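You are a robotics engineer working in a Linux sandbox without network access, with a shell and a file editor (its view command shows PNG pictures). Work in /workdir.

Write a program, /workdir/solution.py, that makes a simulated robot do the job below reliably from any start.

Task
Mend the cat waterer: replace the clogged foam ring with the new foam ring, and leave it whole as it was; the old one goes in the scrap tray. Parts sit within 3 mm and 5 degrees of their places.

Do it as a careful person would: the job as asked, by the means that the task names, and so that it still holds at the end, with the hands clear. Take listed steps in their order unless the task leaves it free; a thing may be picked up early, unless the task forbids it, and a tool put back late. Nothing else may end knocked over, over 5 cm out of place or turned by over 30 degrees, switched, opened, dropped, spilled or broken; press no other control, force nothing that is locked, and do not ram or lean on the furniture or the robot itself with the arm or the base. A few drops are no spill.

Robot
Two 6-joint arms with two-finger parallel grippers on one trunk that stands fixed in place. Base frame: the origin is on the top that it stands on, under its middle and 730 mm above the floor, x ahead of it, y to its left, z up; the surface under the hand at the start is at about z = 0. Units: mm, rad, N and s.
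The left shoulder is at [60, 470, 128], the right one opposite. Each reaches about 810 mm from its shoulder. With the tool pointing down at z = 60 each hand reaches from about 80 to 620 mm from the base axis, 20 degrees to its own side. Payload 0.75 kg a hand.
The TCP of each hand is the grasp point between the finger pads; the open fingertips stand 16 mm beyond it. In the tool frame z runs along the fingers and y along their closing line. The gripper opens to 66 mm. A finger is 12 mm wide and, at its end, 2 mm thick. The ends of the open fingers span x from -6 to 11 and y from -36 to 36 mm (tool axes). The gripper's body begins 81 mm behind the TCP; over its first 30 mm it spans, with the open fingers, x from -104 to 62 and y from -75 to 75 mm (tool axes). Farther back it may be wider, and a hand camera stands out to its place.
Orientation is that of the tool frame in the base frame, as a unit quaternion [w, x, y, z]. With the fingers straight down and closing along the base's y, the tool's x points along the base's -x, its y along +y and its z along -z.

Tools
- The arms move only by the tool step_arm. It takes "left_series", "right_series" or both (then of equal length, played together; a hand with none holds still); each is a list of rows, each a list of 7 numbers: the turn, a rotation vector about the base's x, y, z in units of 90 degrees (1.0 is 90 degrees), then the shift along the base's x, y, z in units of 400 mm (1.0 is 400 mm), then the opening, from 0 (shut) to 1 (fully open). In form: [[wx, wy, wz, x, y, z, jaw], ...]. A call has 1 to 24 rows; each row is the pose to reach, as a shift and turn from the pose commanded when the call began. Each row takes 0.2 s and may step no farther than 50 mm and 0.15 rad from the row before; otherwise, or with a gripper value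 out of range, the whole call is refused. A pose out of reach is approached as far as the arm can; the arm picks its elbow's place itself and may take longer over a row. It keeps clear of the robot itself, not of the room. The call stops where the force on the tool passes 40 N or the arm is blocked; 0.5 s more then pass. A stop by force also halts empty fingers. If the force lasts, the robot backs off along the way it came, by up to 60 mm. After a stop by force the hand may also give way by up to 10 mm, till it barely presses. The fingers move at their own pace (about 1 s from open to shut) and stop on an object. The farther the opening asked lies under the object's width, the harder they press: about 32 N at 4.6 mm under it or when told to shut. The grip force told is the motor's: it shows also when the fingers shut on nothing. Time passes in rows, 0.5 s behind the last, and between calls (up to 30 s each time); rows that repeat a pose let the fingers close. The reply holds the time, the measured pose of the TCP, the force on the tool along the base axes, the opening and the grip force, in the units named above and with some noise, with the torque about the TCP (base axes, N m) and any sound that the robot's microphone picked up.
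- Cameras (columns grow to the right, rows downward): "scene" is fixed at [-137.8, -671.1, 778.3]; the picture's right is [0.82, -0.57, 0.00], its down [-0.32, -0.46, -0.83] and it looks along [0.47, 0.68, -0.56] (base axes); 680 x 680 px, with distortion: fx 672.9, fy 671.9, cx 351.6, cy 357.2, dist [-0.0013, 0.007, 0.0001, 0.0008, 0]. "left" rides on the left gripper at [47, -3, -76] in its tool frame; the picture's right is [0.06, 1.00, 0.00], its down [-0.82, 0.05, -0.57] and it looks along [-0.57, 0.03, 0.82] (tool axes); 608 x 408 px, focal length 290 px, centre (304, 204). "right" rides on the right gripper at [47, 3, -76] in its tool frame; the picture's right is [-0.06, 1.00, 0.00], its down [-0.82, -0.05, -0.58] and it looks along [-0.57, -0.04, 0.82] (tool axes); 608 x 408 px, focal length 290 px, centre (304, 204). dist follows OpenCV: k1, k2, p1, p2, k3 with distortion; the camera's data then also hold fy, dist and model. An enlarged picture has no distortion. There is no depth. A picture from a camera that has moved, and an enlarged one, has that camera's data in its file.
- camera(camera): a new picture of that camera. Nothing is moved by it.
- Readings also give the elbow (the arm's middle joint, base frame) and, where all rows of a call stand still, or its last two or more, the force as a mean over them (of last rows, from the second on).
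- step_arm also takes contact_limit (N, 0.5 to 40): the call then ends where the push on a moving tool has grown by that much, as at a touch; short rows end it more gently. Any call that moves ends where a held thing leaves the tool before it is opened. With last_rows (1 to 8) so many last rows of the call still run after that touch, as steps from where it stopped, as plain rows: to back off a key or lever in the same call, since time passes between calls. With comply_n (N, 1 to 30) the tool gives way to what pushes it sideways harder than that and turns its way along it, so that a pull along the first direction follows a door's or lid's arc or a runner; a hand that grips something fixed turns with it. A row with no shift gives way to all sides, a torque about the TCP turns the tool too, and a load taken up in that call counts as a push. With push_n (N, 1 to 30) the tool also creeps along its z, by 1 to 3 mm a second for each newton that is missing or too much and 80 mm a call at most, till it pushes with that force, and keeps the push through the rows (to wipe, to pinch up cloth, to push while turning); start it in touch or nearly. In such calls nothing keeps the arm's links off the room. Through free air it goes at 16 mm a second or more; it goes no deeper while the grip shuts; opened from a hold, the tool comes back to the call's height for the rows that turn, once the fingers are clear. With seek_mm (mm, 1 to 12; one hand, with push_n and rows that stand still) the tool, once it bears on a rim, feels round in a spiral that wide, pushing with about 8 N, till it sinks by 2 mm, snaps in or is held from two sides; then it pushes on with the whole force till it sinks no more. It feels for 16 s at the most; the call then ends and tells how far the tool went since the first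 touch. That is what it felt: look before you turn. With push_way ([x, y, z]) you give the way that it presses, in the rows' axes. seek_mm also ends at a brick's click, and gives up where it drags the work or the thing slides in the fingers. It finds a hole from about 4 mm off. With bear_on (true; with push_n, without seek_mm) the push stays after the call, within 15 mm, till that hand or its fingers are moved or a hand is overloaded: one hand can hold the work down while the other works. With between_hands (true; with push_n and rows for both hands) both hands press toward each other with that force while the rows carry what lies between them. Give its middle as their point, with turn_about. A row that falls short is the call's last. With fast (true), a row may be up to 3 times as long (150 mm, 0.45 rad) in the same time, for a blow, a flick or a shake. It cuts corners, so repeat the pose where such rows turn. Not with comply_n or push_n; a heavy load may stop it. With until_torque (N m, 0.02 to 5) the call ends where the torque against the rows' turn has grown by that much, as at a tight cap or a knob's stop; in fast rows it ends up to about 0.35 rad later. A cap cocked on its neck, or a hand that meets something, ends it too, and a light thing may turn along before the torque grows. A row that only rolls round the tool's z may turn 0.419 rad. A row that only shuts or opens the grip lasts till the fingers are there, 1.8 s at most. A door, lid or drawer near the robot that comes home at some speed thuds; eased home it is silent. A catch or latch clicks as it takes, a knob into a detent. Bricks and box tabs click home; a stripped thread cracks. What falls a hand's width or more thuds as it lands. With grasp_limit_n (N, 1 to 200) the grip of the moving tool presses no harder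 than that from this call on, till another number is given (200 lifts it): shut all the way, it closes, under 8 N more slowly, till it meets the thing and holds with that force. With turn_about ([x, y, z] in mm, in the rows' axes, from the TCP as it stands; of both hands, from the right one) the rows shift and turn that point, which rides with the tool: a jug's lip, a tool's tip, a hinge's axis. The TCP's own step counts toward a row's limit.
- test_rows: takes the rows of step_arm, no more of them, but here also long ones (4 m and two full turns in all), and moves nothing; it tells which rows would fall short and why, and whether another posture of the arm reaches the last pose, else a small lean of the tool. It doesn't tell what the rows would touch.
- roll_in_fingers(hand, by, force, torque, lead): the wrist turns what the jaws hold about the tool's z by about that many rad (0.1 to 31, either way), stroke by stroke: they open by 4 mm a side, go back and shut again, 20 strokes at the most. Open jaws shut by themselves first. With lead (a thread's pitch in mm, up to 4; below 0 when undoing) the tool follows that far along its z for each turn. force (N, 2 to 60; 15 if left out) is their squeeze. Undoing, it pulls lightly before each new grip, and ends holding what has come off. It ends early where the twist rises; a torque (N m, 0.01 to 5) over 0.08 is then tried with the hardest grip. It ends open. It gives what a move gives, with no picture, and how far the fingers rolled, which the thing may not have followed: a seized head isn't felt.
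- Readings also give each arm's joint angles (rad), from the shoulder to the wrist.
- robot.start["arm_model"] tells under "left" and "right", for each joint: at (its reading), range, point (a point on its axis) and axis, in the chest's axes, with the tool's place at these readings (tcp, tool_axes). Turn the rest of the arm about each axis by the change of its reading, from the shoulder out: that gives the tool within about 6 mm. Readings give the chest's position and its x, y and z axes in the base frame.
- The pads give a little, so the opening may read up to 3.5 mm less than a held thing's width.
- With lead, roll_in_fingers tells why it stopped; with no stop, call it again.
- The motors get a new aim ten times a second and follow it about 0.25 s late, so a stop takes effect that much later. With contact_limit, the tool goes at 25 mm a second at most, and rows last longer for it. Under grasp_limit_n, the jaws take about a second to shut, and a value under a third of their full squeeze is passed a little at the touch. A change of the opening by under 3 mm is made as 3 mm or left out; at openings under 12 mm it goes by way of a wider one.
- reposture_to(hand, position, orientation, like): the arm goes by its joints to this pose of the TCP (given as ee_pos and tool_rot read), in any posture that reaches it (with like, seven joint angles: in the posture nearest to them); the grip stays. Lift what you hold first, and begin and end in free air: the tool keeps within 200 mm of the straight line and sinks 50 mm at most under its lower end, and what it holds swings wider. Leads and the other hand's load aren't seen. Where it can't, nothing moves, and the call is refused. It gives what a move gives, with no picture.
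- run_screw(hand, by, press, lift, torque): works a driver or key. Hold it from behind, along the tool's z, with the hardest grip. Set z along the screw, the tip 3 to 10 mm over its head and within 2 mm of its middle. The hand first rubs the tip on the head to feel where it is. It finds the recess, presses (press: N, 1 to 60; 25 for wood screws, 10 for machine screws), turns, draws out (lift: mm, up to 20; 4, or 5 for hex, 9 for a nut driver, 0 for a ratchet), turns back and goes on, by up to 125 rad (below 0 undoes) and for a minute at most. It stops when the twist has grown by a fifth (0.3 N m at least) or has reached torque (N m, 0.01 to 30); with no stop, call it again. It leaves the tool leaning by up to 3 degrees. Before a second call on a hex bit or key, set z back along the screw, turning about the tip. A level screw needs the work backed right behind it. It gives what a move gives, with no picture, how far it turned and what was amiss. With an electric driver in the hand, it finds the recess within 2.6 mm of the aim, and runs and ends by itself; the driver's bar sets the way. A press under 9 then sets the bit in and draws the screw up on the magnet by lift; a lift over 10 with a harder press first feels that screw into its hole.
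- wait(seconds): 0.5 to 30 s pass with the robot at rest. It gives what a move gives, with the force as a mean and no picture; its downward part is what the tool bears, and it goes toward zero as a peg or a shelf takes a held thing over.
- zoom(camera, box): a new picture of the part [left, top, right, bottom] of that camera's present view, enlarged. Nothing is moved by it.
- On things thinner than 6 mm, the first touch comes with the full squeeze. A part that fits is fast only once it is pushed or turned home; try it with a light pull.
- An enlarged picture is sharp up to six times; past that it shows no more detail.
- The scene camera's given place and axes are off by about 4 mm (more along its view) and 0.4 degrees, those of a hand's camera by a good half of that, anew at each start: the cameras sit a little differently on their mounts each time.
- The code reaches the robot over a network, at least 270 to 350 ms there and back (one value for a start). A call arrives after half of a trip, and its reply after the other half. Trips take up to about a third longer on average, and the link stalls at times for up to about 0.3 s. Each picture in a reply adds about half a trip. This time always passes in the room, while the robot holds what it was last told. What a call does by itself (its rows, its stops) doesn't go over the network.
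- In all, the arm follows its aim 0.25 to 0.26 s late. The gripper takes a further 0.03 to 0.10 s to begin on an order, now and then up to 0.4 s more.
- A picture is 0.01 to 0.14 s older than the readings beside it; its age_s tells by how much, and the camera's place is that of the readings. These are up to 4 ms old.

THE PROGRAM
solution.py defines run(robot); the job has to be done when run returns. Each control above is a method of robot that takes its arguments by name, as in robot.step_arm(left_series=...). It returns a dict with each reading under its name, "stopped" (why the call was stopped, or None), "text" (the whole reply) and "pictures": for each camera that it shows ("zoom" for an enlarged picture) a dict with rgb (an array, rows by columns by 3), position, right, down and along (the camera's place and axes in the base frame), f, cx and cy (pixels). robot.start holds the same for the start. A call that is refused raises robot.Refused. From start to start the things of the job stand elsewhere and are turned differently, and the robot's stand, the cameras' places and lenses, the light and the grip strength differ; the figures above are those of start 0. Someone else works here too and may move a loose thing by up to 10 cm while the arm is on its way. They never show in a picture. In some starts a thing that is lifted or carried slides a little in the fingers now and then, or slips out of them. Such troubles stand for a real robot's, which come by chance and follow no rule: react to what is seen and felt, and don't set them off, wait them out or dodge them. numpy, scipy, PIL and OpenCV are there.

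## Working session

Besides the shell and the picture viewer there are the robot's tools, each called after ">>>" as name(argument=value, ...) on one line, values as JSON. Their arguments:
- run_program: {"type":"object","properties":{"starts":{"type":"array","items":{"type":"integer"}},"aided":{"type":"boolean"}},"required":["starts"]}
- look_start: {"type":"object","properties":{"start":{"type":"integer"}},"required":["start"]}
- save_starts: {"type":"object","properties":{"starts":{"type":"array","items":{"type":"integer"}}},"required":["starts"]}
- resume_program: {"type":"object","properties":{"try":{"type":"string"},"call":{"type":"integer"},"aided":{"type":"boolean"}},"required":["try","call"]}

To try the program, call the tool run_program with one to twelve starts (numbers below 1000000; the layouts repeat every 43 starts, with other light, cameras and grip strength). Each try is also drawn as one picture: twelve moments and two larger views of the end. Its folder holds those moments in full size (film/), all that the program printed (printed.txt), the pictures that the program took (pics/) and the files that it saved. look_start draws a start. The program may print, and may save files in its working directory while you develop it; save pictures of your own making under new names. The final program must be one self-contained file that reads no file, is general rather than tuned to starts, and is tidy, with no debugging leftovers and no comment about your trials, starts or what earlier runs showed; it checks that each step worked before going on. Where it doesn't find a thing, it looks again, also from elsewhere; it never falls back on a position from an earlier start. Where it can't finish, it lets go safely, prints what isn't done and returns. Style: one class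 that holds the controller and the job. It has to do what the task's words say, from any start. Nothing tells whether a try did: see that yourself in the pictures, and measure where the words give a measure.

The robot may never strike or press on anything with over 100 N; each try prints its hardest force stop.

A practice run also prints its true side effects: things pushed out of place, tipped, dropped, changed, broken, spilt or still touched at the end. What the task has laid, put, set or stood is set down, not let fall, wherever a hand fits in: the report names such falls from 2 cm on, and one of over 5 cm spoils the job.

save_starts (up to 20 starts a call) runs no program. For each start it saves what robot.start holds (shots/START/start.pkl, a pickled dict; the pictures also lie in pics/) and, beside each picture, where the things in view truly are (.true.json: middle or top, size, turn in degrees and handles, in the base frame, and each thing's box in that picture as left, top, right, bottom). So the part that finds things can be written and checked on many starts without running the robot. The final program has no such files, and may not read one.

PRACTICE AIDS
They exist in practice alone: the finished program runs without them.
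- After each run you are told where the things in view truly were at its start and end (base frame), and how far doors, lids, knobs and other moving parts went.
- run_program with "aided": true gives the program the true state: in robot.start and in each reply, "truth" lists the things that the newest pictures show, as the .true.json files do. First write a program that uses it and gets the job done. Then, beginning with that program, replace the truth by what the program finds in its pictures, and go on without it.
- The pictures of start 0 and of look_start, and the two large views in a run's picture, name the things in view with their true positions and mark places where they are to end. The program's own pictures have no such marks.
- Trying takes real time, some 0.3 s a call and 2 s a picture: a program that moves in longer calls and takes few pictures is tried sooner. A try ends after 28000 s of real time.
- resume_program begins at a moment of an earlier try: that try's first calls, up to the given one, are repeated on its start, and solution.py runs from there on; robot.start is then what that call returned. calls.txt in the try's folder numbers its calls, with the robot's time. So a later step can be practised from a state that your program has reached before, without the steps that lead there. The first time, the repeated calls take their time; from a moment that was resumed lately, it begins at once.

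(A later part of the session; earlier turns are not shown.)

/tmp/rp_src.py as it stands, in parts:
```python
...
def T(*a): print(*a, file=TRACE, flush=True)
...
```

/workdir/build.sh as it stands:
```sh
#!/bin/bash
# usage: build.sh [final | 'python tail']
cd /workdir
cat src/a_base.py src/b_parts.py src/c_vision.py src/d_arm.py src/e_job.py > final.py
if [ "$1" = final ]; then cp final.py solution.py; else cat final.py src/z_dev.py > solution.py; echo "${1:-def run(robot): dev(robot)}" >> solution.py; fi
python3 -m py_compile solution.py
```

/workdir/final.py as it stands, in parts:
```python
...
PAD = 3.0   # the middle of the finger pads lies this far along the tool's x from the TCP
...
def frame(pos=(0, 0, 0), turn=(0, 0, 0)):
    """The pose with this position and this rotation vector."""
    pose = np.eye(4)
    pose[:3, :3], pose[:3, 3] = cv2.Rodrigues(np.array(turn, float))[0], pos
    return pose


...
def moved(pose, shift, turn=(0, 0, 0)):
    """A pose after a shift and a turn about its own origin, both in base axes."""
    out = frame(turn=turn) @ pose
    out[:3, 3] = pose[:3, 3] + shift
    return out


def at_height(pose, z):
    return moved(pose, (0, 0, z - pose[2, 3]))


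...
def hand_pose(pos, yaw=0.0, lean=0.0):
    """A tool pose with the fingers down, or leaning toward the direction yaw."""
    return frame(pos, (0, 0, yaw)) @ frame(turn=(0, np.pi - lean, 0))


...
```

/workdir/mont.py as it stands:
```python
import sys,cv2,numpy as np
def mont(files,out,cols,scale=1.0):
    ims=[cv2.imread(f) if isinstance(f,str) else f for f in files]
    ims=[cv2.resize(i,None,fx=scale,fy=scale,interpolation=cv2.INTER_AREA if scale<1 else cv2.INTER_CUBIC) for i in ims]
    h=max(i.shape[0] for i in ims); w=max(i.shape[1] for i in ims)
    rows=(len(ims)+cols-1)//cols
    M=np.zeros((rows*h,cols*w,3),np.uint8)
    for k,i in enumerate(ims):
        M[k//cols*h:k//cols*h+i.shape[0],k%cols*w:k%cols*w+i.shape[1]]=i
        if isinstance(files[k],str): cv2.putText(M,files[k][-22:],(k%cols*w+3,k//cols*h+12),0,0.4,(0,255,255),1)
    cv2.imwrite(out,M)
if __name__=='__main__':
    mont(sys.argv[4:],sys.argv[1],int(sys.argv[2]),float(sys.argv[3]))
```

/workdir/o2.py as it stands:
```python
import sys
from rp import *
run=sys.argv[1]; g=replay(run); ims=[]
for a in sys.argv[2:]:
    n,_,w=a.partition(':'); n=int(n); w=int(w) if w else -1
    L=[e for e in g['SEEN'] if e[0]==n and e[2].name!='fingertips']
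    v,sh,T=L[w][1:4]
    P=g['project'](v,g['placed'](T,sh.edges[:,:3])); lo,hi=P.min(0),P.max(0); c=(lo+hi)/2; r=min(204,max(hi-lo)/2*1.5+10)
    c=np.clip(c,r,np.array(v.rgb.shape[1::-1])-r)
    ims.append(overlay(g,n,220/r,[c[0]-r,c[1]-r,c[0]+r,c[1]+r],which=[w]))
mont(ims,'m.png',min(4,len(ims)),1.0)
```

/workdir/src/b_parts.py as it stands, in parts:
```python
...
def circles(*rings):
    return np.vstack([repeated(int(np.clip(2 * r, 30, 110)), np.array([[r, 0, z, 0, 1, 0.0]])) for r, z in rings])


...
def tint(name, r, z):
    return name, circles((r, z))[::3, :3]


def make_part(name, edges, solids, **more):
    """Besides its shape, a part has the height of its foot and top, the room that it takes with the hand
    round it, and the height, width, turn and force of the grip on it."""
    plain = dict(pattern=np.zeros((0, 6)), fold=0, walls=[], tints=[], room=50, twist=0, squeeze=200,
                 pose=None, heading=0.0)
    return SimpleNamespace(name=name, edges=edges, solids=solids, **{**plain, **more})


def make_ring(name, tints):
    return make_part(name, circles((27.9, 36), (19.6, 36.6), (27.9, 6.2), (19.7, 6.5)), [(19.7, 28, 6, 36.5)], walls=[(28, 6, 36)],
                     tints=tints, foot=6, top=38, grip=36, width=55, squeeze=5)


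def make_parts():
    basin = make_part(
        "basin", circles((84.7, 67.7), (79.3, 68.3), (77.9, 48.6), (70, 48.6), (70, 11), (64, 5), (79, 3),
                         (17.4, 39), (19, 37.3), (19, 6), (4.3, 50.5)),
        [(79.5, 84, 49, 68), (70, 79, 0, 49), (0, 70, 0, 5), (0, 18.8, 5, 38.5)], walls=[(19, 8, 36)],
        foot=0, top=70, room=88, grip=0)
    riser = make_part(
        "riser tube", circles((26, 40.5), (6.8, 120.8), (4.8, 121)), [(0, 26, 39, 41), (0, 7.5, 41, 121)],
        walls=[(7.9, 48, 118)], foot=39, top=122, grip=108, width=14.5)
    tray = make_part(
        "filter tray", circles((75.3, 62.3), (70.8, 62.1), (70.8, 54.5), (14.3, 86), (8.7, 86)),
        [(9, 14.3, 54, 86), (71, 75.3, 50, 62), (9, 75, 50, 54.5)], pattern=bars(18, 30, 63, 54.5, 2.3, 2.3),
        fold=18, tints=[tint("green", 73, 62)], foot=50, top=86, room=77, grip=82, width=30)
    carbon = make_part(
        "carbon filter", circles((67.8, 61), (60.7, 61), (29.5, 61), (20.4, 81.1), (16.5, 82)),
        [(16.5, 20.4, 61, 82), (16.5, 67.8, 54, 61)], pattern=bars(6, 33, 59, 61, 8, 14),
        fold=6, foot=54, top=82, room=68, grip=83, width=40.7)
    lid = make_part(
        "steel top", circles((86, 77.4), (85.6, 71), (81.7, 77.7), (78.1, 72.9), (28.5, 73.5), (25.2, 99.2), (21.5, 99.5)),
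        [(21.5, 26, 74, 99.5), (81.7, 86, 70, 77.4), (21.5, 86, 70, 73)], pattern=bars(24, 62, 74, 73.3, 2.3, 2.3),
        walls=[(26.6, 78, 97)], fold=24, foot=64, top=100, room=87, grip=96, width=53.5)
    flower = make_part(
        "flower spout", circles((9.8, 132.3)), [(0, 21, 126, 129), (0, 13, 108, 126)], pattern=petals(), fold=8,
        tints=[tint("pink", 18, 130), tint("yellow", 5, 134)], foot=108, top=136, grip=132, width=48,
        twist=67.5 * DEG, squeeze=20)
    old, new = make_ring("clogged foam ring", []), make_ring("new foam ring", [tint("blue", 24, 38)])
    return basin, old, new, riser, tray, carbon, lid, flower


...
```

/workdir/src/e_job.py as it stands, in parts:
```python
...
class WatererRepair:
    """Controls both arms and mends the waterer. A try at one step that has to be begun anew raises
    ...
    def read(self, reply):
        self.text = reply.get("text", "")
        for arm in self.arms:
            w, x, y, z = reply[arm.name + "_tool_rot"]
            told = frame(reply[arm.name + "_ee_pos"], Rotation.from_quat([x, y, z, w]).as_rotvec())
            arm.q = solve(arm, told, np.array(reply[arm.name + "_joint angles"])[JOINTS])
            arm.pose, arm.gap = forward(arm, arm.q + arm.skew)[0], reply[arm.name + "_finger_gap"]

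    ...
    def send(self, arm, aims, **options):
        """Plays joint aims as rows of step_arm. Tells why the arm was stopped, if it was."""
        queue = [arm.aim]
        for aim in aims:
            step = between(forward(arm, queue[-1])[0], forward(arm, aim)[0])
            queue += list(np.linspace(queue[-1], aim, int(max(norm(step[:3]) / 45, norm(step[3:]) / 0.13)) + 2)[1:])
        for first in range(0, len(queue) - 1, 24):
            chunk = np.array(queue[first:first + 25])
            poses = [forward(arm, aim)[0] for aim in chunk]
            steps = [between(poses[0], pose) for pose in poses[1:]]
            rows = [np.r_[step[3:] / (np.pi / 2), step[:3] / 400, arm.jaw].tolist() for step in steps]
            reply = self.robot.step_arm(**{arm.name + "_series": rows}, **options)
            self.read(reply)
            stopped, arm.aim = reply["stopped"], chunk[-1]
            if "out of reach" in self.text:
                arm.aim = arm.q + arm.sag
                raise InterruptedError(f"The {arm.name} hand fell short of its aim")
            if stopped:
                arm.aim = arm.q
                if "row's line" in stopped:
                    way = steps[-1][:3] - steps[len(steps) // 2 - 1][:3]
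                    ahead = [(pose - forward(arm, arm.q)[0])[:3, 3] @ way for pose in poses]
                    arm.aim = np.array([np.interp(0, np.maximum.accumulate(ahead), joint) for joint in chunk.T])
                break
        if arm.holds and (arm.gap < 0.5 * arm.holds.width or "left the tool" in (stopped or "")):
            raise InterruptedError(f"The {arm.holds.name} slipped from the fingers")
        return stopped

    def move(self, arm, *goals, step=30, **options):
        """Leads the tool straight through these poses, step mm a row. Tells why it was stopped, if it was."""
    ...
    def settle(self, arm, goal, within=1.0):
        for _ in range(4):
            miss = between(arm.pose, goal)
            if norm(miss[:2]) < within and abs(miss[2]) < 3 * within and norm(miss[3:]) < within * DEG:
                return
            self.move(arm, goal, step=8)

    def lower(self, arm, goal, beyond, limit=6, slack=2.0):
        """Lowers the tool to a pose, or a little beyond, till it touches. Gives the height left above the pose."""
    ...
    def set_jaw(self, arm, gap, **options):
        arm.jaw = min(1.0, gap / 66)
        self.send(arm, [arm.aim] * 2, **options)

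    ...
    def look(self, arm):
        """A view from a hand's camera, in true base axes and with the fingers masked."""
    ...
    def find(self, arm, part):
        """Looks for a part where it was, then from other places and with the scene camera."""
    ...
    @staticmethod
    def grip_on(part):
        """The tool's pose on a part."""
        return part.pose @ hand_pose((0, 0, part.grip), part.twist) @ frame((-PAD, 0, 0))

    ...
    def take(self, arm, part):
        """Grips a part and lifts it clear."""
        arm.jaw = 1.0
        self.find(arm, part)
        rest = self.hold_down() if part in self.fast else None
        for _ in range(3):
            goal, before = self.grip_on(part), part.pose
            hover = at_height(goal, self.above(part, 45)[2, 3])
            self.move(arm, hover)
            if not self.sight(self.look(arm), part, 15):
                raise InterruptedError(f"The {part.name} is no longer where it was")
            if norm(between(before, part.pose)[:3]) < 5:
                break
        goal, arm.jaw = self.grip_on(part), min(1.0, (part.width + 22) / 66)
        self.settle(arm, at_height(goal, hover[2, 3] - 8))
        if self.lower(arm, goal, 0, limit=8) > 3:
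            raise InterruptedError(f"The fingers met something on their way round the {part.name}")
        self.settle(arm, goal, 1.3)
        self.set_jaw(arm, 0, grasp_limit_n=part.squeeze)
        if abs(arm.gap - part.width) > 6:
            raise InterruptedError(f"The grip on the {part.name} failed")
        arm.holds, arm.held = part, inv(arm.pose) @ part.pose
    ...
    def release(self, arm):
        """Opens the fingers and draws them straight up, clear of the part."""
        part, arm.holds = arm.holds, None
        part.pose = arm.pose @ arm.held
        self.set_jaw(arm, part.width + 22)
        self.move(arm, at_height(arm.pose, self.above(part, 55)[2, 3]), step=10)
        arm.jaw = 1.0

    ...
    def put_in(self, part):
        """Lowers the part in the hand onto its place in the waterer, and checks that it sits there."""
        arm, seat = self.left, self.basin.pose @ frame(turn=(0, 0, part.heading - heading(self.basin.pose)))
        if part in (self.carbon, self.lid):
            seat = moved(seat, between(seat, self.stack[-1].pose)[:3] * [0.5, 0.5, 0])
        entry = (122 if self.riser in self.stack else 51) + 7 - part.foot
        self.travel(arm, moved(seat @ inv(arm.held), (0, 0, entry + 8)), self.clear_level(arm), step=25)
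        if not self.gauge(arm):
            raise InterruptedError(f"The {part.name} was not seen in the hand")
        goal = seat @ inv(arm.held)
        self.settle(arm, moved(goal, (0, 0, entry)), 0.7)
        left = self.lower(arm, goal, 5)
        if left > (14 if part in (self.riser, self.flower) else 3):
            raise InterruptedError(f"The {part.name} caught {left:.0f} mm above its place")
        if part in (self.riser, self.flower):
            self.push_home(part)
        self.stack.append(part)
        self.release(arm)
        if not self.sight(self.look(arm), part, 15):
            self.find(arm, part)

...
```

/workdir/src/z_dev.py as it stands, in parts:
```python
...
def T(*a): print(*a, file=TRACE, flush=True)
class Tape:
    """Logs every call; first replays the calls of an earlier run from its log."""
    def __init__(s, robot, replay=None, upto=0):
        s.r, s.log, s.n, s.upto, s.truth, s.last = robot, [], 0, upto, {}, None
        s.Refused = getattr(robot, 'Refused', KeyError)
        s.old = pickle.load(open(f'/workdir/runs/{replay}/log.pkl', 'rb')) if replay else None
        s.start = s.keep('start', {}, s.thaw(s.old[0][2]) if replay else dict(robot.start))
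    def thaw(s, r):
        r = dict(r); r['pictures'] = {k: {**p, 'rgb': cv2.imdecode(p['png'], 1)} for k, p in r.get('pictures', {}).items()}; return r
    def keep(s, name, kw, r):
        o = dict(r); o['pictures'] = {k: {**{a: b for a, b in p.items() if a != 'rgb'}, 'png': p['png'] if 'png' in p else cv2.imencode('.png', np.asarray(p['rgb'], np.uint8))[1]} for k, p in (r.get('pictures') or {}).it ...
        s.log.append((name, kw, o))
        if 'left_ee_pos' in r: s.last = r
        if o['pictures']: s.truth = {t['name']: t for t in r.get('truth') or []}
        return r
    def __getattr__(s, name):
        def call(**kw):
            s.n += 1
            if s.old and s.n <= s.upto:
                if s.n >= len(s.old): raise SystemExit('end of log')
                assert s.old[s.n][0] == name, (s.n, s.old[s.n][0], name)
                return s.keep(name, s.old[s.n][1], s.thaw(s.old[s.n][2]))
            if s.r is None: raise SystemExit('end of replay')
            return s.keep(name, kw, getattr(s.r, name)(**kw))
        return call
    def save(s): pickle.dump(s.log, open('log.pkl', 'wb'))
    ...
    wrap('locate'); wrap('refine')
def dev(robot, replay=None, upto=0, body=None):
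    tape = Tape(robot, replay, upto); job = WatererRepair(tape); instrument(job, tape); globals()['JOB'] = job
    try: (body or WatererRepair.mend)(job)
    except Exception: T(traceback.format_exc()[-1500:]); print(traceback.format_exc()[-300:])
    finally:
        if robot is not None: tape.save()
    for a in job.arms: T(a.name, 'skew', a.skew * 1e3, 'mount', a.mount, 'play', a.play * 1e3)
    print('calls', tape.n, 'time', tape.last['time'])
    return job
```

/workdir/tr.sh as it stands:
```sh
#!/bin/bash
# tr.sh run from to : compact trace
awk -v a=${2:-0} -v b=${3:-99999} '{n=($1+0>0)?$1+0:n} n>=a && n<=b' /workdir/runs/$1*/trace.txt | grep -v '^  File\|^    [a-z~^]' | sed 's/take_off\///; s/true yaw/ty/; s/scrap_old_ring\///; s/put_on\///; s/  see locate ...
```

```bash
cd /workdir && ./tr.sh 017 137; python3 o2.py 017_start17 $(./tr.sh 017 145 | grep ' see ' | awk '{print $1}' | uniq | tail -4)
```

```text
137 R fetch_new_ring/take/settle [276. -38.6 78.5] F [0.9, 1.6, 2.0] gap 66.0 0.1 
138 R fetch_new_ring/take/settle [278.1 -39.7 78. ] F [-1.3, -1.0, 1.0] gap 66.0 0.0 
139 R fetch_new_ring/take/lower [278.3 -39. 40. ] F [0.1, -0.3, 1.8] gap 66.0 0.1 
140 R fetch_new_ring/take/set_jaw [276.2 -39.5 37.6] F [0.64, 0.68, 1.43] gap 50.2 4.0 
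141 R fetch_new_ring/take [279. -38. 135.6] F [-0.2, 0.2, -2.7] gap 47.3 2.7 
142 R fetch_new_ring/set_down/travel [131.8 -52.8 67.7] F [0.7, 0.6, 1.7] gap 47.3 2.8 
143 see new foam ring [131.8 -57. 32.8] [-1.3 -2.5 -1.1] q 0.24 err [-2.2 -2.5 1.8] ty 26.0 tilt 0
144 R fetch_new_ring/set_down [131.8 -53.1 45. ] F [0.1, 0.5, 1.4] gap 47.3 2.8 
145 R fetch_new_ring/set_down/lower [131.4 -52.3 24.7] F [0.0, -0.3, 0.8] gap 47.3 2.6 row 8: touch
146 R fetch_new_ring/set_down/release/set_jaw [132.4 -52.4 24.8] F [0.25, 0.17, -0.18] gap 66.0 0.0 
147 R fetch_new_ring/set_down/release [133.4 -47.8 83.6] F [0.0, -0.3, -2.7] gap 66.0 0.2 
148 see new foam ring [130.2 -53.3 -3.6] [-0.1 -0.3 -0.4] q 0.83 err [-1.9 -0.2 2.4] ty 26.0 tilt 0
149 R fetch_new_ring/stand_by/travel [302.1 -168.2 233.9] F [-2.5, -0.9, -1.8] gap 66.0 0.0 
150 L travel [352.7 149.1 119.1] F [-0.2, -0.1, 1.0] gap 65.8 0.0 
151 see waterer [356.5 150.5 7.8] [-0. 0.3 0.1] q 0.57 err [-3.3 0.5 -1.2] ty -90.0 tilt 0
151 ref waterer [356.5 150.5 7.9] [-0. 0.4 0.1] q 0.57 err [-3.3 0.5 -1.1] ty -90.0 tilt 0
152 L take/find/travel [87.7 -54.1 129.7] F [0.6, -3.4, 1.0] gap 65.8 0.2 
153 see new foam ring [127.1 -51.3 -4.7] [-0.3 0.1 -0.8] q 0.82 err [-4.9 1.9 1.3] ty 26.0 tilt 0
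154 L take [129.2 -49.8 67. ] F [-0.4, -0.4, 1.9] gap 65.8 0.1 
155 see new foam ring [126.6 -50.9 -4.9] [-0.3 0.2 -0.9] q 0.75 err [-5.4 2.2 1.1] ty 26.0 tilt 0
156 L take/settle [129.8 -50.6 64.1] F [1.2, -6.4, -0.1] gap 65.8 0.0 
157 L take/settle [129.7 -50.2 67. ] F [0.6, -2.5, -1.6] gap 65.8 0.0 
158 L take/lower [129.4 -50.7 32.3] F [0.6, -0.5, 0.9] gap 65.8 0.1 
159 L take/set_jaw [131. -51. 31.3] F [-0.2, 0.12, 1.78] gap 49.5 4.3 
160 L take [130.7 -49.7 140.8] F [0.8, -1.4, -2.4] gap 46.6 2.3 
161 L put_in/travel [362.1 149.1 106.6] F [-0.4, -0.5, 2.2] gap 46.6 2.7 
162 see new foam ring [359.4 153.4 67.8] [0.2 -1.5 0.1] q 0.26 err [-3.2 3.3 -2.2] ty 27.0 tilt 1
Traceback (most recent call last):
InterruptedError: The new foam ring was not seen in the hand

left skew [30.8 3.5 9.5 -60. -10.8 -16.7] mount [3.3 1.5 -5.9] play [1.6 24.1 6.8 2.2 2.7 2. ]
right skew [27.3 17.3 -20.7 -63.9 8.9 -55.6] mount [1.1 1.5 -0. ] play [5. 22.9 7.5 4.4 5.5 4.4]
```

View /workdir/m.png

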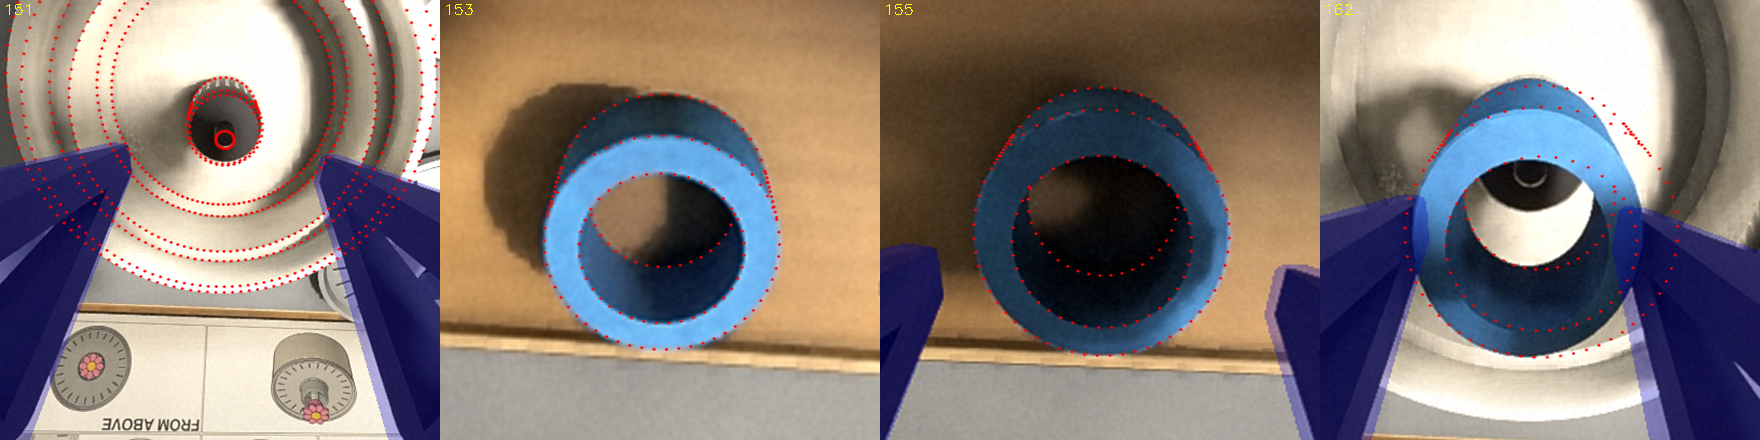

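```bash
cd /workdir && python3 - <<'E'
s=open('src/b_parts.py').read()
old=s[s.index("def make_part("):s.index("def make_parts")]
new='''def make_part(name, edges, solids, **more):
    """Besides its shape, a part has the height of its foot and top and the room that it takes with the hand round
    it. The grip on it has a height, an offset from its axis, a turn, a width, an opening and a force."""
    plain = dict(pattern=np.zeros((0, 6)), fold=0, walls=[], tints=[], room=50, offset=0, twist=0, opening=66,
                 squeeze=200, pose=None, heading=0.0)
    return SimpleNamespace(name=name, edges=edges, solids=solids, **{**plain, **more})


def make_ring(name, **more):
    return make_part(name, circles((27.9, 36), (19.6, 36.6), (27.9, 6.2), (19.7, 6.5)), [(19.7, 28, 6, 36.5)],
                     walls=[(28, 6, 36)], foot=6, top=38, squeeze=5, **more)


'''
s=s.replace(old,new)
s=s.replace('''    old, new = make_ring("clogged foam ring", []), make_ring("new foam ring", [tint("blue", 24, 38)])''','''    old = make_ring("clogged foam ring", grip=36, width=55)
    new = make_ring("new foam ring", tints=[tint("blue", 24, 37)], grip=44, offset=23.8, width=6, opening=20)''')
s=s.replace("grip=108, width=14.5)","grip=108, width=14.5, opening=36)").replace("grip=82, width=30)","grip=82, width=30, opening=52)").replace("grip=83, width=40.7)","grip=83, width=40.7, opening=62)")
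open('src/b_parts.py','w').write(s)
s=open('src/e_job.py').read()
s=s.replace('''    def grip_on(part):
        """The tool's pose on a part."""
        return part.pose @ hand_pose((0, 0, part.grip), part.twist) @ frame((-PAD, 0, 0))''','''    def grip_on(arm, part):
        """The tool's pose on a part."""
        aside = part.offset * np.sign(arm.points[0, 1])
        return part.pose @ hand_pose((0, aside, part.grip), part.twist) @ frame((-PAD, 0, 0))''')
s=s.replace("self.grip_on(part)","self.grip_on(arm, part)").replace("min(1.0, (part.width + 22) / 66)","part.opening / 66").replace("self.set_jaw(arm, part.width + 22)","self.set_jaw(arm, part.opening)")
s=s.replace('''        left = self.lower(arm, goal, 5)
''','''        if part is self.new_ring:       # the finger inside the ring comes to rest on the pump
            goal = at_height(goal, seat[2, 3] + 39 + 16)
        left = self.lower(arm, goal, 5)
''')
s=s.replace("arm.gap < 0.5 * arm.holds.width","arm.gap < 0.3 * arm.holds.width")
open('src/e_job.py','w').write(s)
E
./build.sh "def run(robot): dev(robot,'017_start17',151)"; sed -n '149,153p' runs/017_start17/calls.txt
```

```text
149 289.6 s step_arm
150 293.7 s step_arm
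151 294.1 s camera
152 299.1 s step_arm
153 299.4 s camera
```

```bash
cd /workdir && ./tr.sh 017 129 134 | cut -c1-100; N=$(grep -n fetch_new_ring runs/017_start17/trace.txt | head -1 | cut -d: -f2 | cut -d' ' -f1); echo $((N-1)); ./build.sh "def run(robot): dev(robot,'017_start17',$((N-1)))"
```

```text
129 L set_down/release [310. 420.7 95.5] F [0.3, 0.3, -1.4] gap 65.8 0.0 
130 see clogged foam ring [308. 420.5 5.3] [0.1 0.2 -0.2] q 0.78 err [-2. 1.5 -1.7] ty -90.0 tilt 0
131 R fetch_new_ring/take/find/travel [235.7 -37.1 124.9] F [0.0, 0.3, 1.7] gap 66.0 0.1 
132 see new foam ring [275. -39.2 5. ] [-0.3 0.1 0.1] q 0.81 err [-2. -0.1 2. ] ty 26.0 tilt 0
133 R fetch_new_ring/take [278. -39.5 86.5] F [-0.7, 0.4, 1.6] gap 66.0 0.0 
134 see new foam ring [274.8 -38.9 4.3] [-0.3 0.1 0.1] q 0.80 err [-2.1 0.2 1.3] ty 26.0 tilt 0
130
```

>>> resume_program(try="017_start17", call=130, aided=true)

```text
start 17: the program ran to its end; ended at 330 s after 32 calls; force stops 0; side effects: fo foam is still touched; picture: runs/018_start17/film.png
truly, at the start (base frame, mm): new foam ring middle [277.0, -39.0, 25.0], turned 26.0 degrees; filter tray middle [360.0, 150.0, 77.0], turned -90.0 degrees; carbon filter middle [360.0, 150.0, 77.0], turned -90.0 degrees; steel top middle [360.0, 150.0, 91.0], turned -90.0 degrees; riser tube middle [360.0, 150.0, 90.0], turned -90.0 degrees; flower spout middle [360.0, 150.0, 131.0], turned -90.0 degrees; scrap top [310.0, 420.0, 13.0], turned -90.0 degrees; red shorts middle [304.0, -429.0, 34.0], its own corners (two of the hem, then the upper outer ends) [[258.0, -419.0, 1.0], [267.0, -548.0, 1.0], [371.0, -547.0, 5.0], [397.0, -399.0, 2.0]], the middle of its top edge [324.0, -505.0, 1.0], 18% lying open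; scrap tray middle [310.0, 420.0, 22.0], turned -90.0 degrees; waterer basin middle [360.0, 150.0, 44.0], turned -90.0 degrees; grey project board middle [360.0, 150.0, 5.0], turned -90.0 degrees; address label middle [240.0, 660.0, 77.0], turned -90.0 degrees
truly, at the end (base frame, mm): new foam ring middle [361.0, 152.0, 94.0], turned 31.0 degrees; filter tray middle [98.0, 217.0, 18.0], turned -90.0 degrees; carbon filter middle [254.0, 279.0, 23.0], turned -89.0 degrees; steel top middle [457.0, 320.0, 27.0], turned -89.0 degrees; cordless pump middle [360.0, 150.0, 38.0], turned -90.0 degrees; riser tube middle [441.0, 476.0, 51.0], turned -89.0 degrees; flower spout middle [231.0, 65.0, 23.0], turned -90.0 degrees; clogged foam ring middle [310.0, 419.0, 29.0], turned -90.0 degrees; scrap top [310.0, 420.0, 13.0], turned -90.0 degrees; waterer basin middle [360.0, 150.0, 44.0], turned -90.0 degrees; grey project board middle [360.0, 150.0, 5.0], turned -90.0 degrees; scrap tray middle [310.0, 420.0, 22.0], turned -90.0 degrees; cat waterer leaflet middle [657.0, 150.0, 133.0], turned -90.0 degrees; red shorts middle [304.0, -429.0, 34.0], its own corners (two of the hem, then the upper outer ends) [[258.0, -419.0, 1.0], [267.0, -548.0, 1.0], [371.0, -547.0, 5.0], [397.0, -399.0, 2.0]], the middle of its top edge [324.0, -505.0, 1.0], 18% lying open
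elf.put_on(part)
    ~~~~~~~~~~~^^^^^^
  File "solution.py", line 882, in put_on
    self.put_in(part)
    ~~~~~~~~~~~^^^^^^
  File "solution.py", line 844, in put_in
    raise InterruptedError(f"The {part.name} was not seen in the hand")
InterruptedError: The new foam ring was not seen in the hand

calls 162 time 329.4
```

```bash
cd /workdir; ./tr.sh 018 138; python3 o2.py 018_start17 $(./tr.sh 018 138 | grep ' see ' | awk '{print $1}' | uniq | sed -n '1p;2p;$p')
```

```text
138 R fetch_new_ring/take/settle [278.9 -62. 85.8] F [1.5, 2.2, 1.1] gap 20.2 0.0 
139 R fetch_new_ring/take/lower [277. -62.7 50.4] F [0.5, 0.1, 1.2] gap 20.2 0.1 
140 R fetch_new_ring/take/set_jaw [276.5 -63.7 47.4] F [-0.51, -0.95, 0.8] gap 5.5 5.8 
141 R fetch_new_ring/take [279.4 -60.8 144.5] F [-1.5, -0.2, -1.8] gap 6.4 7.0 
142 R fetch_new_ring/set_down/travel [132.9 -77.8 77.4] F [1.0, 1.5, 1.3] gap 6.4 6.2 
143 see new foam ring [130. -58.2 28. ] [-1.1 0.8 0.3] q 0.20 err [-1.7 -2.7 -3. ] ty 30.0 tilt 0
144 R fetch_new_ring/set_down [131.7 -76.4 55. ] F [0.2, 1.6, 1.6] gap 6.4 7.0 
145 R fetch_new_ring/set_down/lower [132.7 -76.4 38.8] F [0.3, -0.1, 1.3] gap 6.6 5.7 row 8: touch
146 R fetch_new_ring/set_down/release/set_jaw [133.2 -76.8 38.9] F [0.03, -0.54, -0.24] gap 19.6 0.0 
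147 R fetch_new_ring/set_down/release [134.5 -73.6 93.6] F [-1.0, -0.2, -1.8] gap 19.6 0.1 
148 see new foam ring [129.1 -54. -3.5] [-0.4 -0.2 0.4] q 0.81 err [-1.9 0.1 2.5] ty 30.0 tilt 0
149 R fetch_new_ring/stand_by/travel [302.5 -168.9 233.4] F [-3.1, -0.6, -1.6] gap 66.0 0.1 
150 L travel [352.8 149.5 119.5] F [0.0, 0.0, 1.4] gap 65.8 0.0 
151 see waterer [356.5 150.6 8. ] [-0.1 0.3 0.2] q 0.59 err [-3.4 0.6 -1. ] ty -90.0 tilt 0
151 ref waterer [356.4 150.6 8. ] [-0.1 0.4 0.2] q 0.59 err [-3.4 0.7 -1. ] ty -90.0 tilt 0
152 L take/find/travel [86.1 -53.9 133.5] F [-0.4, -3.8, -0.6] gap 65.8 0.0 
153 see new foam ring [126. -52.4 -4.7] [-0.4 0.2 0.1] q 0.83 err [-4.9 1.8 1.3] ty 30.0 tilt 0
154 L take [128.3 -28.8 76.3] F [2.0, -5.4, -0.8] gap 65.8 0.0 
155 see new foam ring [125.5 -51.7 -4.9] [-0.4 0.2 -0.2] q 0.76 err [-5.5 2.5 1.1] ty 30.0 tilt 0
156 L take/settle [129. -27.9 76.1] F [2.0, -5.9, 0.9] gap 53.9 0.1 
157 L take/lower [128.9 -28.4 41.3] F [0.3, 0.2, 1.5] gap 20.9 0.0 
158 L take/lower [129.7 -27.7 39.1] F [-0.2, -1.1, 1.9] gap 20.9 0.0 
159 L take/set_jaw [128.9 -27.8 38.1] F [0.01, 0.17, 2.31] gap 6.2 23.0 
160 L take [128.4 -25.5 146.6] F [0.3, 0.0, -1.9] gap 6.2 7.5 
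161 L put_in/travel [360.8 174.5 114.5] F [1.2, 0.1, 1.1] gap 6.2 7.4 
162 see new foam ring [352.8 150.7 72.5] [-0.2 2.3 -0.5] q 0.35 err [-7.3 -1.3 0.5] ty 31.0 tilt 1
Traceback (most recent call last):
InterruptedError: The new foam ring was not seen in the hand

left skew [30.8 3.5 9.5 -60. -10.8 -16.7] mount [3.3 1.5 -5.9] play [1.9 20.5 6.8 2.2 3.4 2. ]
right skew [27.3 17.3 -20.7 -63.9 8.9 -55.6] mount [1.1 1.5 -0. ] play [3.1 22.7 7. 3.8 5.2 2.4]
```

View /workdir/m.png

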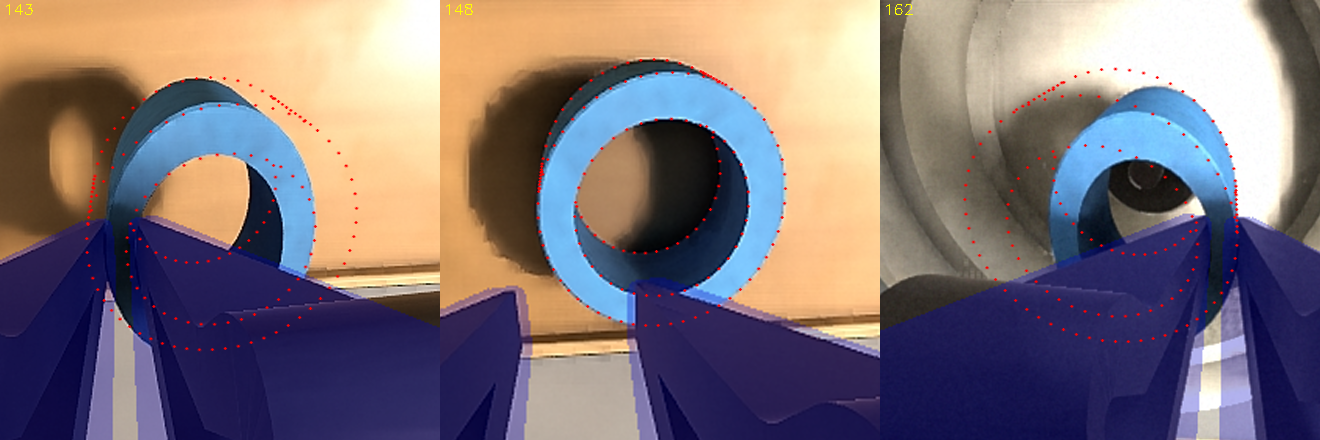

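```bash
cd /workdir && python3 - <<'E'
s=open('src/z_dev.py').read()
s=s.replace('''            s.n += 1
            if s.old''','''            if s.brk and s.n == s.upto: s.brk = False; raise Break()
            s.n += 1
            if s.old''')
s=s.replace("class Tape:","class Break(BaseException): pass\nclass Tape:\n    brk = False")
s=s.replace("def dev(robot, replay=None, upto=0, body=None):","def dev(robot, replay=None, upto=0, body=None, after=None):")
s=s.replace('''    try: (body or WatererRepair.mend)(job)
''','''    tape.brk = bool(after)
    try:
        try: (body or WatererRepair.mend)(job)
        except Break: after(job, tape)
''')
open('src/z_dev.py','w').write(s)
E
./build.sh "
def x(job,tape):
    a=job.left; ring=job.new_ring
    def shot(tag):
        v=job.look(a); cv2.imwrite(f'x_{tape.n}_{tag}.png',v.rgb[40:300,170:430,::-1]); t=tape.truth.get('new foam ring'); T(tape.n,tag,t and (t['centre'],t['size'],t['tilt']))
    for f in (1,2):
        job.set_jaw(a,20); job.set_jaw(a,0,grasp_limit_n=f); job.send(a,[a.aim]*5); shot(f'f{f}')
    job.set_jaw(a,20); job.set_jaw(a,8.5,grasp_limit_n=200); job.send(a,[a.aim]*5); shot('p85')
    job.set_jaw(a,20); job.set_jaw(a,0,grasp_limit_n=5); job.send(a,[a.aim]*5); shot('f5')
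    a.holds,a.held=ring,inv(a.pose)@ring.pose
    goal=job.basin.pose@inv(a.held)
    job.travel(a,moved(goal,(0,0,60)),150); job.settle(a,moved(goal,(0,0,48)),.7); shot('above')
    T('left',job.lower(a,at_height(goal,job.basin.pose[2,3]+55),4)); shot('down')
    job.release(a); shot('after')
def run(robot): dev(robot,'018_start17',158,after=x)"
```

```text
(no output)
```

>>> resume_program(try="018_start17", call=158, aided=true)

```text
start 17: the program ran to its end; ended at 382 s after 30 calls; force stops 0; side effects: none; picture: runs/019_start17/film.png
truly, at the start (base frame, mm): new foam ring middle [277.0, -39.0, 25.0], turned 26.0 degrees; filter tray middle [360.0, 150.0, 77.0], turned -90.0 degrees; carbon filter middle [360.0, 150.0, 77.0], turned -90.0 degrees; steel top middle [360.0, 150.0, 91.0], turned -90.0 degrees; riser tube middle [360.0, 150.0, 90.0], turned -90.0 degrees; flower spout middle [360.0, 150.0, 131.0], turned -90.0 degrees; scrap top [310.0, 420.0, 13.0], turned -90.0 degrees; red shorts middle [304.0, -429.0, 34.0], its own corners (two of the hem, then the upper outer ends) [[258.0, -419.0, 1.0], [267.0, -548.0, 1.0], [371.0, -547.0, 5.0], [397.0, -399.0, 2.0]], the middle of its top edge [324.0, -505.0, 1.0], 18% lying open; scrap tray middle [310.0, 420.0, 22.0], turned -90.0 degrees; waterer basin middle [360.0, 150.0, 44.0], turned -90.0 degrees; grey project board middle [360.0, 150.0, 5.0], turned -90.0 degrees; address label middle [240.0, 660.0, 77.0], turned -90.0 degrees
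truly, at the end (base frame, mm): new foam ring middle [363.0, 160.0, 53.0], turned 36.0 degrees; filter tray middle [98.0, 217.0, 18.0], turned -90.0 degrees; carbon filter middle [254.0, 279.0, 23.0], turned -89.0 degrees; steel top middle [457.0, 320.0, 27.0], turned -89.0 degrees; cordless pump middle [360.0, 150.0, 38.0], turned -90.0 degrees; riser tube middle [441.0, 476.0, 51.0], turned -89.0 degrees; flower spout middle [231.0, 65.0, 23.0], turned -90.0 degrees; clogged foam ring middle [310.0, 419.0, 29.0], turned -90.0 degrees; scrap top [310.0, 420.0, 13.0], turned -90.0 degrees; waterer basin middle [360.0, 150.0, 44.0], turned -90.0 degrees; grey project board middle [360.0, 150.0, 5.0], turned -90.0 degrees; scrap tray middle [310.0, 420.0, 22.0], turned -90.0 degrees; cat waterer leaflet middle [657.0, 150.0, 133.0], turned -90.0 degrees; red shorts middle [304.0, -429.0, 34.0], its own corners (two of the hem, then the upper outer ends) [[258.0, -419.0, 1.0], [267.0, -548.0, 1.0], [371.0, -547.0, 5.0], [397.0, -399.0, 2.0]], the middle of its top edge [324.0, -505.0, 1.0], 18% lying open
calls 188 time 381.1
```

```bash
cd /workdir && ./tr.sh 019 159; python3 mont.py m.png 7 1.0 runs/019_start17/x_*.png
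```

```text
159 L set_jaw [129.7 -27.5 38.5] F [0.07, -0.4, 1.46] gap 20.9 0.0 
160 L set_jaw [128.9 -27.7 37.9] F [0.1, -0.03, 2.51] gap 6.2 22.9 
161 L [128.9 -27. 37.5] F [-0.29, 1.3, 2.89] gap 7.0 3.4 
162 f1 ([131.0, -52.0, 16.0], [56.0, 56.0, 32.0], 0)
163 L set_jaw [128.8 -27.2 36.4] F [0.45, -0.66, 1.88] gap 20.2 0.0 
164 L set_jaw [128.8 -26.4 36.3] F [-0.32, 2.38, 0.95] gap 5.7 3.5 
165 L [128.9 -26.4 36.3] F [0.02, 0.77, 1.54] gap 6.8 3.9 
166 f2 ([132.0, -52.0, 16.0], [56.0, 56.0, 32.0], 0)
167 L set_jaw [129. -26.4 36.3] F [-0.1, 0.56, 1.14] gap 20.0 0.0 
168 L set_jaw [128.7 -26.2 36. ] F [-0.26, 2.65, 0.77] gap 8.6 2.0 
169 L [128.9 -26.1 36. ] F [-0.65, 3.64, 0.8] gap 8.4 1.6 row 1: the held thing left the tool; the command
170 p85 ([132.0, -51.0, 16.0], [56.0, 56.0, 32.0], 0)
171 L set_jaw [129. -26.6 36. ] F [-0.16, 1.07, -0.33] gap 20.5 0.1 
172 L set_jaw [128.3 -26.5 36. ] F [-0.19, -0.37, 3.47] gap 5.5 6.1 
173 L [128.3 -26.4 36. ] F [-0.14, -1.17, 2.19] gap 6.2 7.6 
174 f5 ([131.0, -52.0, 16.0], [56.0, 56.0, 32.0], 0)
175 L travel [364.6 173.1 124.8] F [0.8, -0.9, 1.5] gap 6.4 6.9 
176 L settle [355.8 174.5 97.7] F [0.2, 0.1, 1.4] gap 6.4 6.3 
177 L settle [360.2 174.8 96.3] F [-1.4, 0.6, 0.8] gap 6.4 6.7 
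178 L settle [358.1 176. 96.9] F [1.2, -0.8, -1.9] gap 6.4 6.8 
179 L settle [359.3 175.1 97.7] F [2.3, -2.1, 0.1] gap 6.4 7.1 
180 above ([360.0, 152.0, 80.0], [56.0, 56.0, 32.0], 0)
181 L lower [359. 178.6 80.9] F [-2.0, 1.6, 0.1] gap 6.6 5.4 row 8: touch
182 L lower [359.6 179.3 79. ] F [-2.0, 2.2, 0.1] gap 7.3 5.4 row 2: touch
183 L lower [360.2 180.4 74.7] F [-0.7, 1.0, 0.9] gap 7.7 5.8 row 3: touch
184 L lower [361.4 182. 68.9] F [-1.4, 0.8, -0.2] gap 9.0 4.1 row 3: touch
left 5.851273751652727
185 down ([362.0, 159.0, 63.0], [56.0, 56.0, 32.0], 5)
186 L release/set_jaw [361.1 182. 69.1] F [-0.51, 0.12, -0.22] gap 20.2 0.1 
187 L release [366.4 182.4 125. ] F [-0.1, -0.6, -1.8] gap 20.2 0.0 
188 after ([363.0, 160.0, 53.0], [56.0, 56.0, 32.0], 33)
left skew [30.8 3.5 9.5 -60. -10.8 -16.7] mount [3.3 1.5 -5.9] play [2.8 20.8 7.2 2.7 2.2 4.1]
right skew [27.3 17.3 -20.7 -63.9 8.9 -55.6] mount [1.1 1.5 -0. ] play [3.1 22.7 7. 3.8 5.2 2.4]
```

View /workdir/m.png

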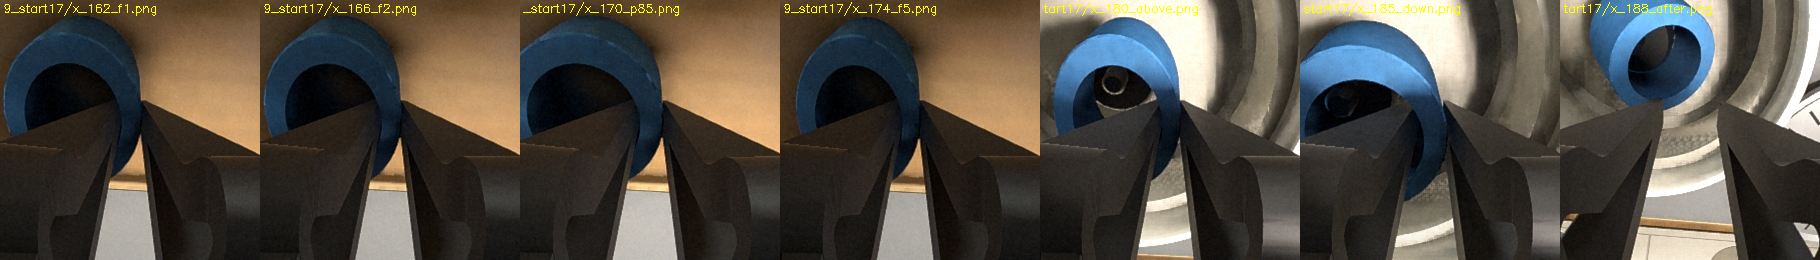

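```bash
cd /workdir && ./build.sh "
def x(job,tape):
    a=job.left; ring=job.new_ring
    def shot(tag):
        v=job.look(a); cv2.imwrite(f'x_{tape.n}_{tag}.png',v.rgb[20:280,150:410,::-1]); t=tape.truth.get('new foam ring'); T(tape.n,tag,t and (t['centre'],t['size'],t['tilt'])); return np.array(t['centre'])
    job.set_jaw(a,0,grasp_limit_n=5)
    a.holds,a.held=ring,inv(a.pose)@ring.pose
    goal=job.basin.pose@inv(a.held)
    job.travel(a,moved(goal,(0,0,60)),150); job.settle(a,moved(goal,(0,0,48)),.7); c=shot('above')
    g=moved(a.pose,(360-c[0],150-c[1],67-c[2]))
    job.settle(a,g,.6); c=shot('near')
    g=moved(a.pose,(360-c[0],150-c[1],0))
    for dz in (5,10,16,26):
        job.move(a,moved(g,(0,0,-dz)),step=2); shot(f'd{dz}')
    job.release(a); shot('after')
def run(robot): dev(robot,'018_start17',158,after=x)"
```

```text
(no output)
```

>>> resume_program(try="018_start17", call=158, aided=true)

```text
start 17: the program ran to its end; ended at 362 s after 21 calls; force stops 0; side effects: none; picture: runs/020_start17/film.png
truly, at the start (base frame, mm): new foam ring middle [277.0, -39.0, 25.0], turned 26.0 degrees; filter tray middle [360.0, 150.0, 77.0], turned -90.0 degrees; carbon filter middle [360.0, 150.0, 77.0], turned -90.0 degrees; steel top middle [360.0, 150.0, 91.0], turned -90.0 degrees; riser tube middle [360.0, 150.0, 90.0], turned -90.0 degrees; flower spout middle [360.0, 150.0, 131.0], turned -90.0 degrees; scrap top [310.0, 420.0, 13.0], turned -90.0 degrees; red shorts middle [304.0, -429.0, 34.0], its own corners (two of the hem, then the upper outer ends) [[258.0, -419.0, 1.0], [267.0, -548.0, 1.0], [371.0, -547.0, 5.0], [397.0, -399.0, 2.0]], the middle of its top edge [324.0, -505.0, 1.0], 18% lying open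; scrap tray middle [310.0, 420.0, 22.0], turned -90.0 degrees; waterer basin middle [360.0, 150.0, 44.0], turned -90.0 degrees; grey project board middle [360.0, 150.0, 5.0], turned -90.0 degrees; address label middle [240.0, 660.0, 77.0], turned -90.0 degrees
truly, at the end (base frame, mm): new foam ring middle [361.0, 154.0, 53.0], turned 28.0 degrees; filter tray middle [98.0, 217.0, 18.0], turned -90.0 degrees; carbon filter middle [254.0, 279.0, 23.0], turned -89.0 degrees; steel top middle [457.0, 320.0, 27.0], turned -89.0 degrees; cordless pump middle [360.0, 150.0, 38.0], turned -90.0 degrees; riser tube middle [441.0, 476.0, 51.0], turned -89.0 degrees; flower spout middle [231.0, 65.0, 23.0], turned -90.0 degrees; clogged foam ring middle [310.0, 419.0, 29.0], turned -90.0 degrees; scrap top [310.0, 420.0, 13.0], turned -90.0 degrees; waterer basin middle [360.0, 150.0, 44.0], turned -90.0 degrees; grey project board middle [360.0, 150.0, 5.0], turned -90.0 degrees; scrap tray middle [310.0, 420.0, 22.0], turned -90.0 degrees; cat waterer leaflet middle [657.0, 150.0, 133.0], turned -90.0 degrees; red shorts middle [304.0, -429.0, 34.0], its own corners (two of the hem, then the upper outer ends) [[258.0, -419.0, 1.0], [267.0, -548.0, 1.0], [371.0, -547.0, 5.0], [397.0, -399.0, 2.0]], the middle of its top edge [324.0, -505.0, 1.0], 18% lying open
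calls 179 time 361.6
```

```bash
cd /workdir && ./tr.sh 020 159; python3 mont.py m.png 7 1.0 runs/020_start17/x_*.png
```

```text
159 L set_jaw [128.8 -27.6 38.2] F [-0.13, 0.35, 2.89] gap 6.4 23.2 
160 L travel [358.6 176.5 113.2] F [0.2, 0.3, 1.4] gap 6.2 7.2 
161 L settle [360.7 175.1 98.8] F [0.0, -1.0, 0.7] gap 6.2 7.0 
162 L settle [359.7 174.5 98.9] F [3.6, -1.7, -1.2] gap 6.2 7.5 
163 above ([360.0, 151.0, 80.0], [56.0, 56.0, 32.0], 0)
164 L settle [358.9 173. 86.2] F [0.1, 0.0, 0.3] gap 6.2 6.7 
165 L settle [360.4 173.1 85.2] F [-2.9, 2.4, 0.1] gap 6.2 6.8 
166 L settle [360. 173.9 87.7] F [3.3, -2.8, 0.1] gap 6.2 7.0 
167 L settle [359.8 173.3 85.4] F [-2.3, 1.3, -0.4] gap 6.2 7.2 
168 near ([361.0, 150.0, 66.0], [56.0, 56.0, 32.0], 0)
169 L move [360.1 174.3 82.1] F [-1.5, 2.5, 1.5] gap 6.6 6.3 
170 d5 ([361.0, 151.0, 64.0], [56.0, 56.0, 32.0], 2)
171 L move [360.4 173.8 78. ] F [0.9, 1.7, 3.5] gap 7.7 6.3 
172 d10 ([362.0, 150.0, 64.0], [56.0, 56.0, 32.0], 7)
173 L move [358. 172.8 69.3] F [0.3, 3.1, 5.6] gap 8.6 6.2 
174 d16 ([359.0, 150.0, 62.0], [56.0, 56.0, 32.0], 8)
175 L move [359.2 173.3 61.5] F [-3.5, 4.9, 12.2] gap 9.2 5.3 
176 d26 ([360.0, 151.0, 62.0], [56.0, 56.0, 32.0], 9)
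177 L release/set_jaw [359.7 175.8 61.8] F [-2.58, 6.77, 16.76] gap 18.7 0.0 
178 L release [357.1 176.4 111.9] F [0.8, 0.9, -2.1] gap 20.0 0.1 
179 after ([361.0, 154.0, 53.0], [56.0, 56.0, 32.0], 17)
left skew [30.8 3.5 9.5 -60. -10.8 -16.7] mount [3.3 1.5 -5.9] play [2.1 18.6 5.4 3.3 4.1 2.8]
right skew [27.3 17.3 -20.7 -63.9 8.9 -55.6] mount [1.1 1.5 -0. ] play [3.1 22.7 7. 3.8 5.2 2.4]
```

View /workdir/m.png

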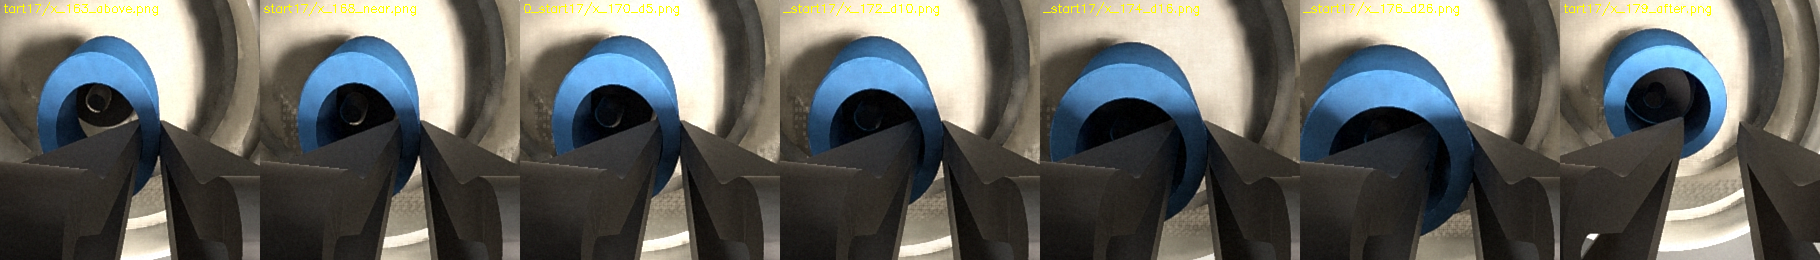

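```bash
cd /workdir && cat > x1.py <<'E'
def x(job,tape):
    a=job.left; ring=job.new_ring; ring.offset,ring.grip,ring.width,ring.opening=0,36,55,66
    spot=ring.pose.copy()
    def shot(tag,save=True):
        v=job.look(a); t=tape.truth.get('new foam ring')
        if save: cv2.imwrite(f'x_{tape.n}_{tag}.png',v.rgb[20:280,174:434,::-1])
        T('##',tape.n,tag,t and (t['centre'],t['tilt']),a.pose[:3,3],a.gap,tape.last['left_grip_force'],tape.last['stopped']); return np.array(t['centre'])
    for gap,off in ((54.5,(0,0)),(54.5,(2,0)),(54,(0,2)),(55,(-3,0))):
        a.jaw=1; job.find(a,ring); g=job.grip_on(a,ring)
        job.move(a,moved(g,(0,0,35))); job.settle(a,moved(g,(0,0,28))); job.lower(a,g,0); job.settle(a,g,1.3)
        job.set_jaw(a,gap,grasp_limit_n=200); job.send(a,[a.aim]*3); held=inv(a.pose)@ring.pose
        for _ in range(3):
            if not job.move(a,at_height(g,140),step=10): break
        shot('lift',False)
        goal=job.basin.pose@inv(held)
        for _ in range(3):
            if not job.move(a,at_height(goal,140),moved(goal,(0,0,50))): break
        job.settle(a,moved(goal,(0,0,42)),.7); c=shot('above',False)
        g=moved(a.pose,(360+off[0]-c[0],150+off[1]-c[1],67-c[2]))
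        job.settle(a,g,.6); c=shot('near')
        for dz in (7,18):
            job.move(a,moved(g,(0,0,-dz)),step=2); shot(f'd{dz}',dz==18)
        job.move(a,at_height(a.pose,140),step=8); c=shot('up',False)
        if c[2]<90: return
        g=spot@inv(held); job.move(a,at_height(g,140),moved(g,(0,0,15))); job.move(a,moved(g,(0,0,-3)),step=3); job.set_jaw(a,66); job.move(a,moved(g,(0,0,60))); ring.pose=spot
def run(robot): dev(robot,'018_start17',155,after=x)
E
./build.sh "$(cat x1.py)"
```

```text
(no output)
```

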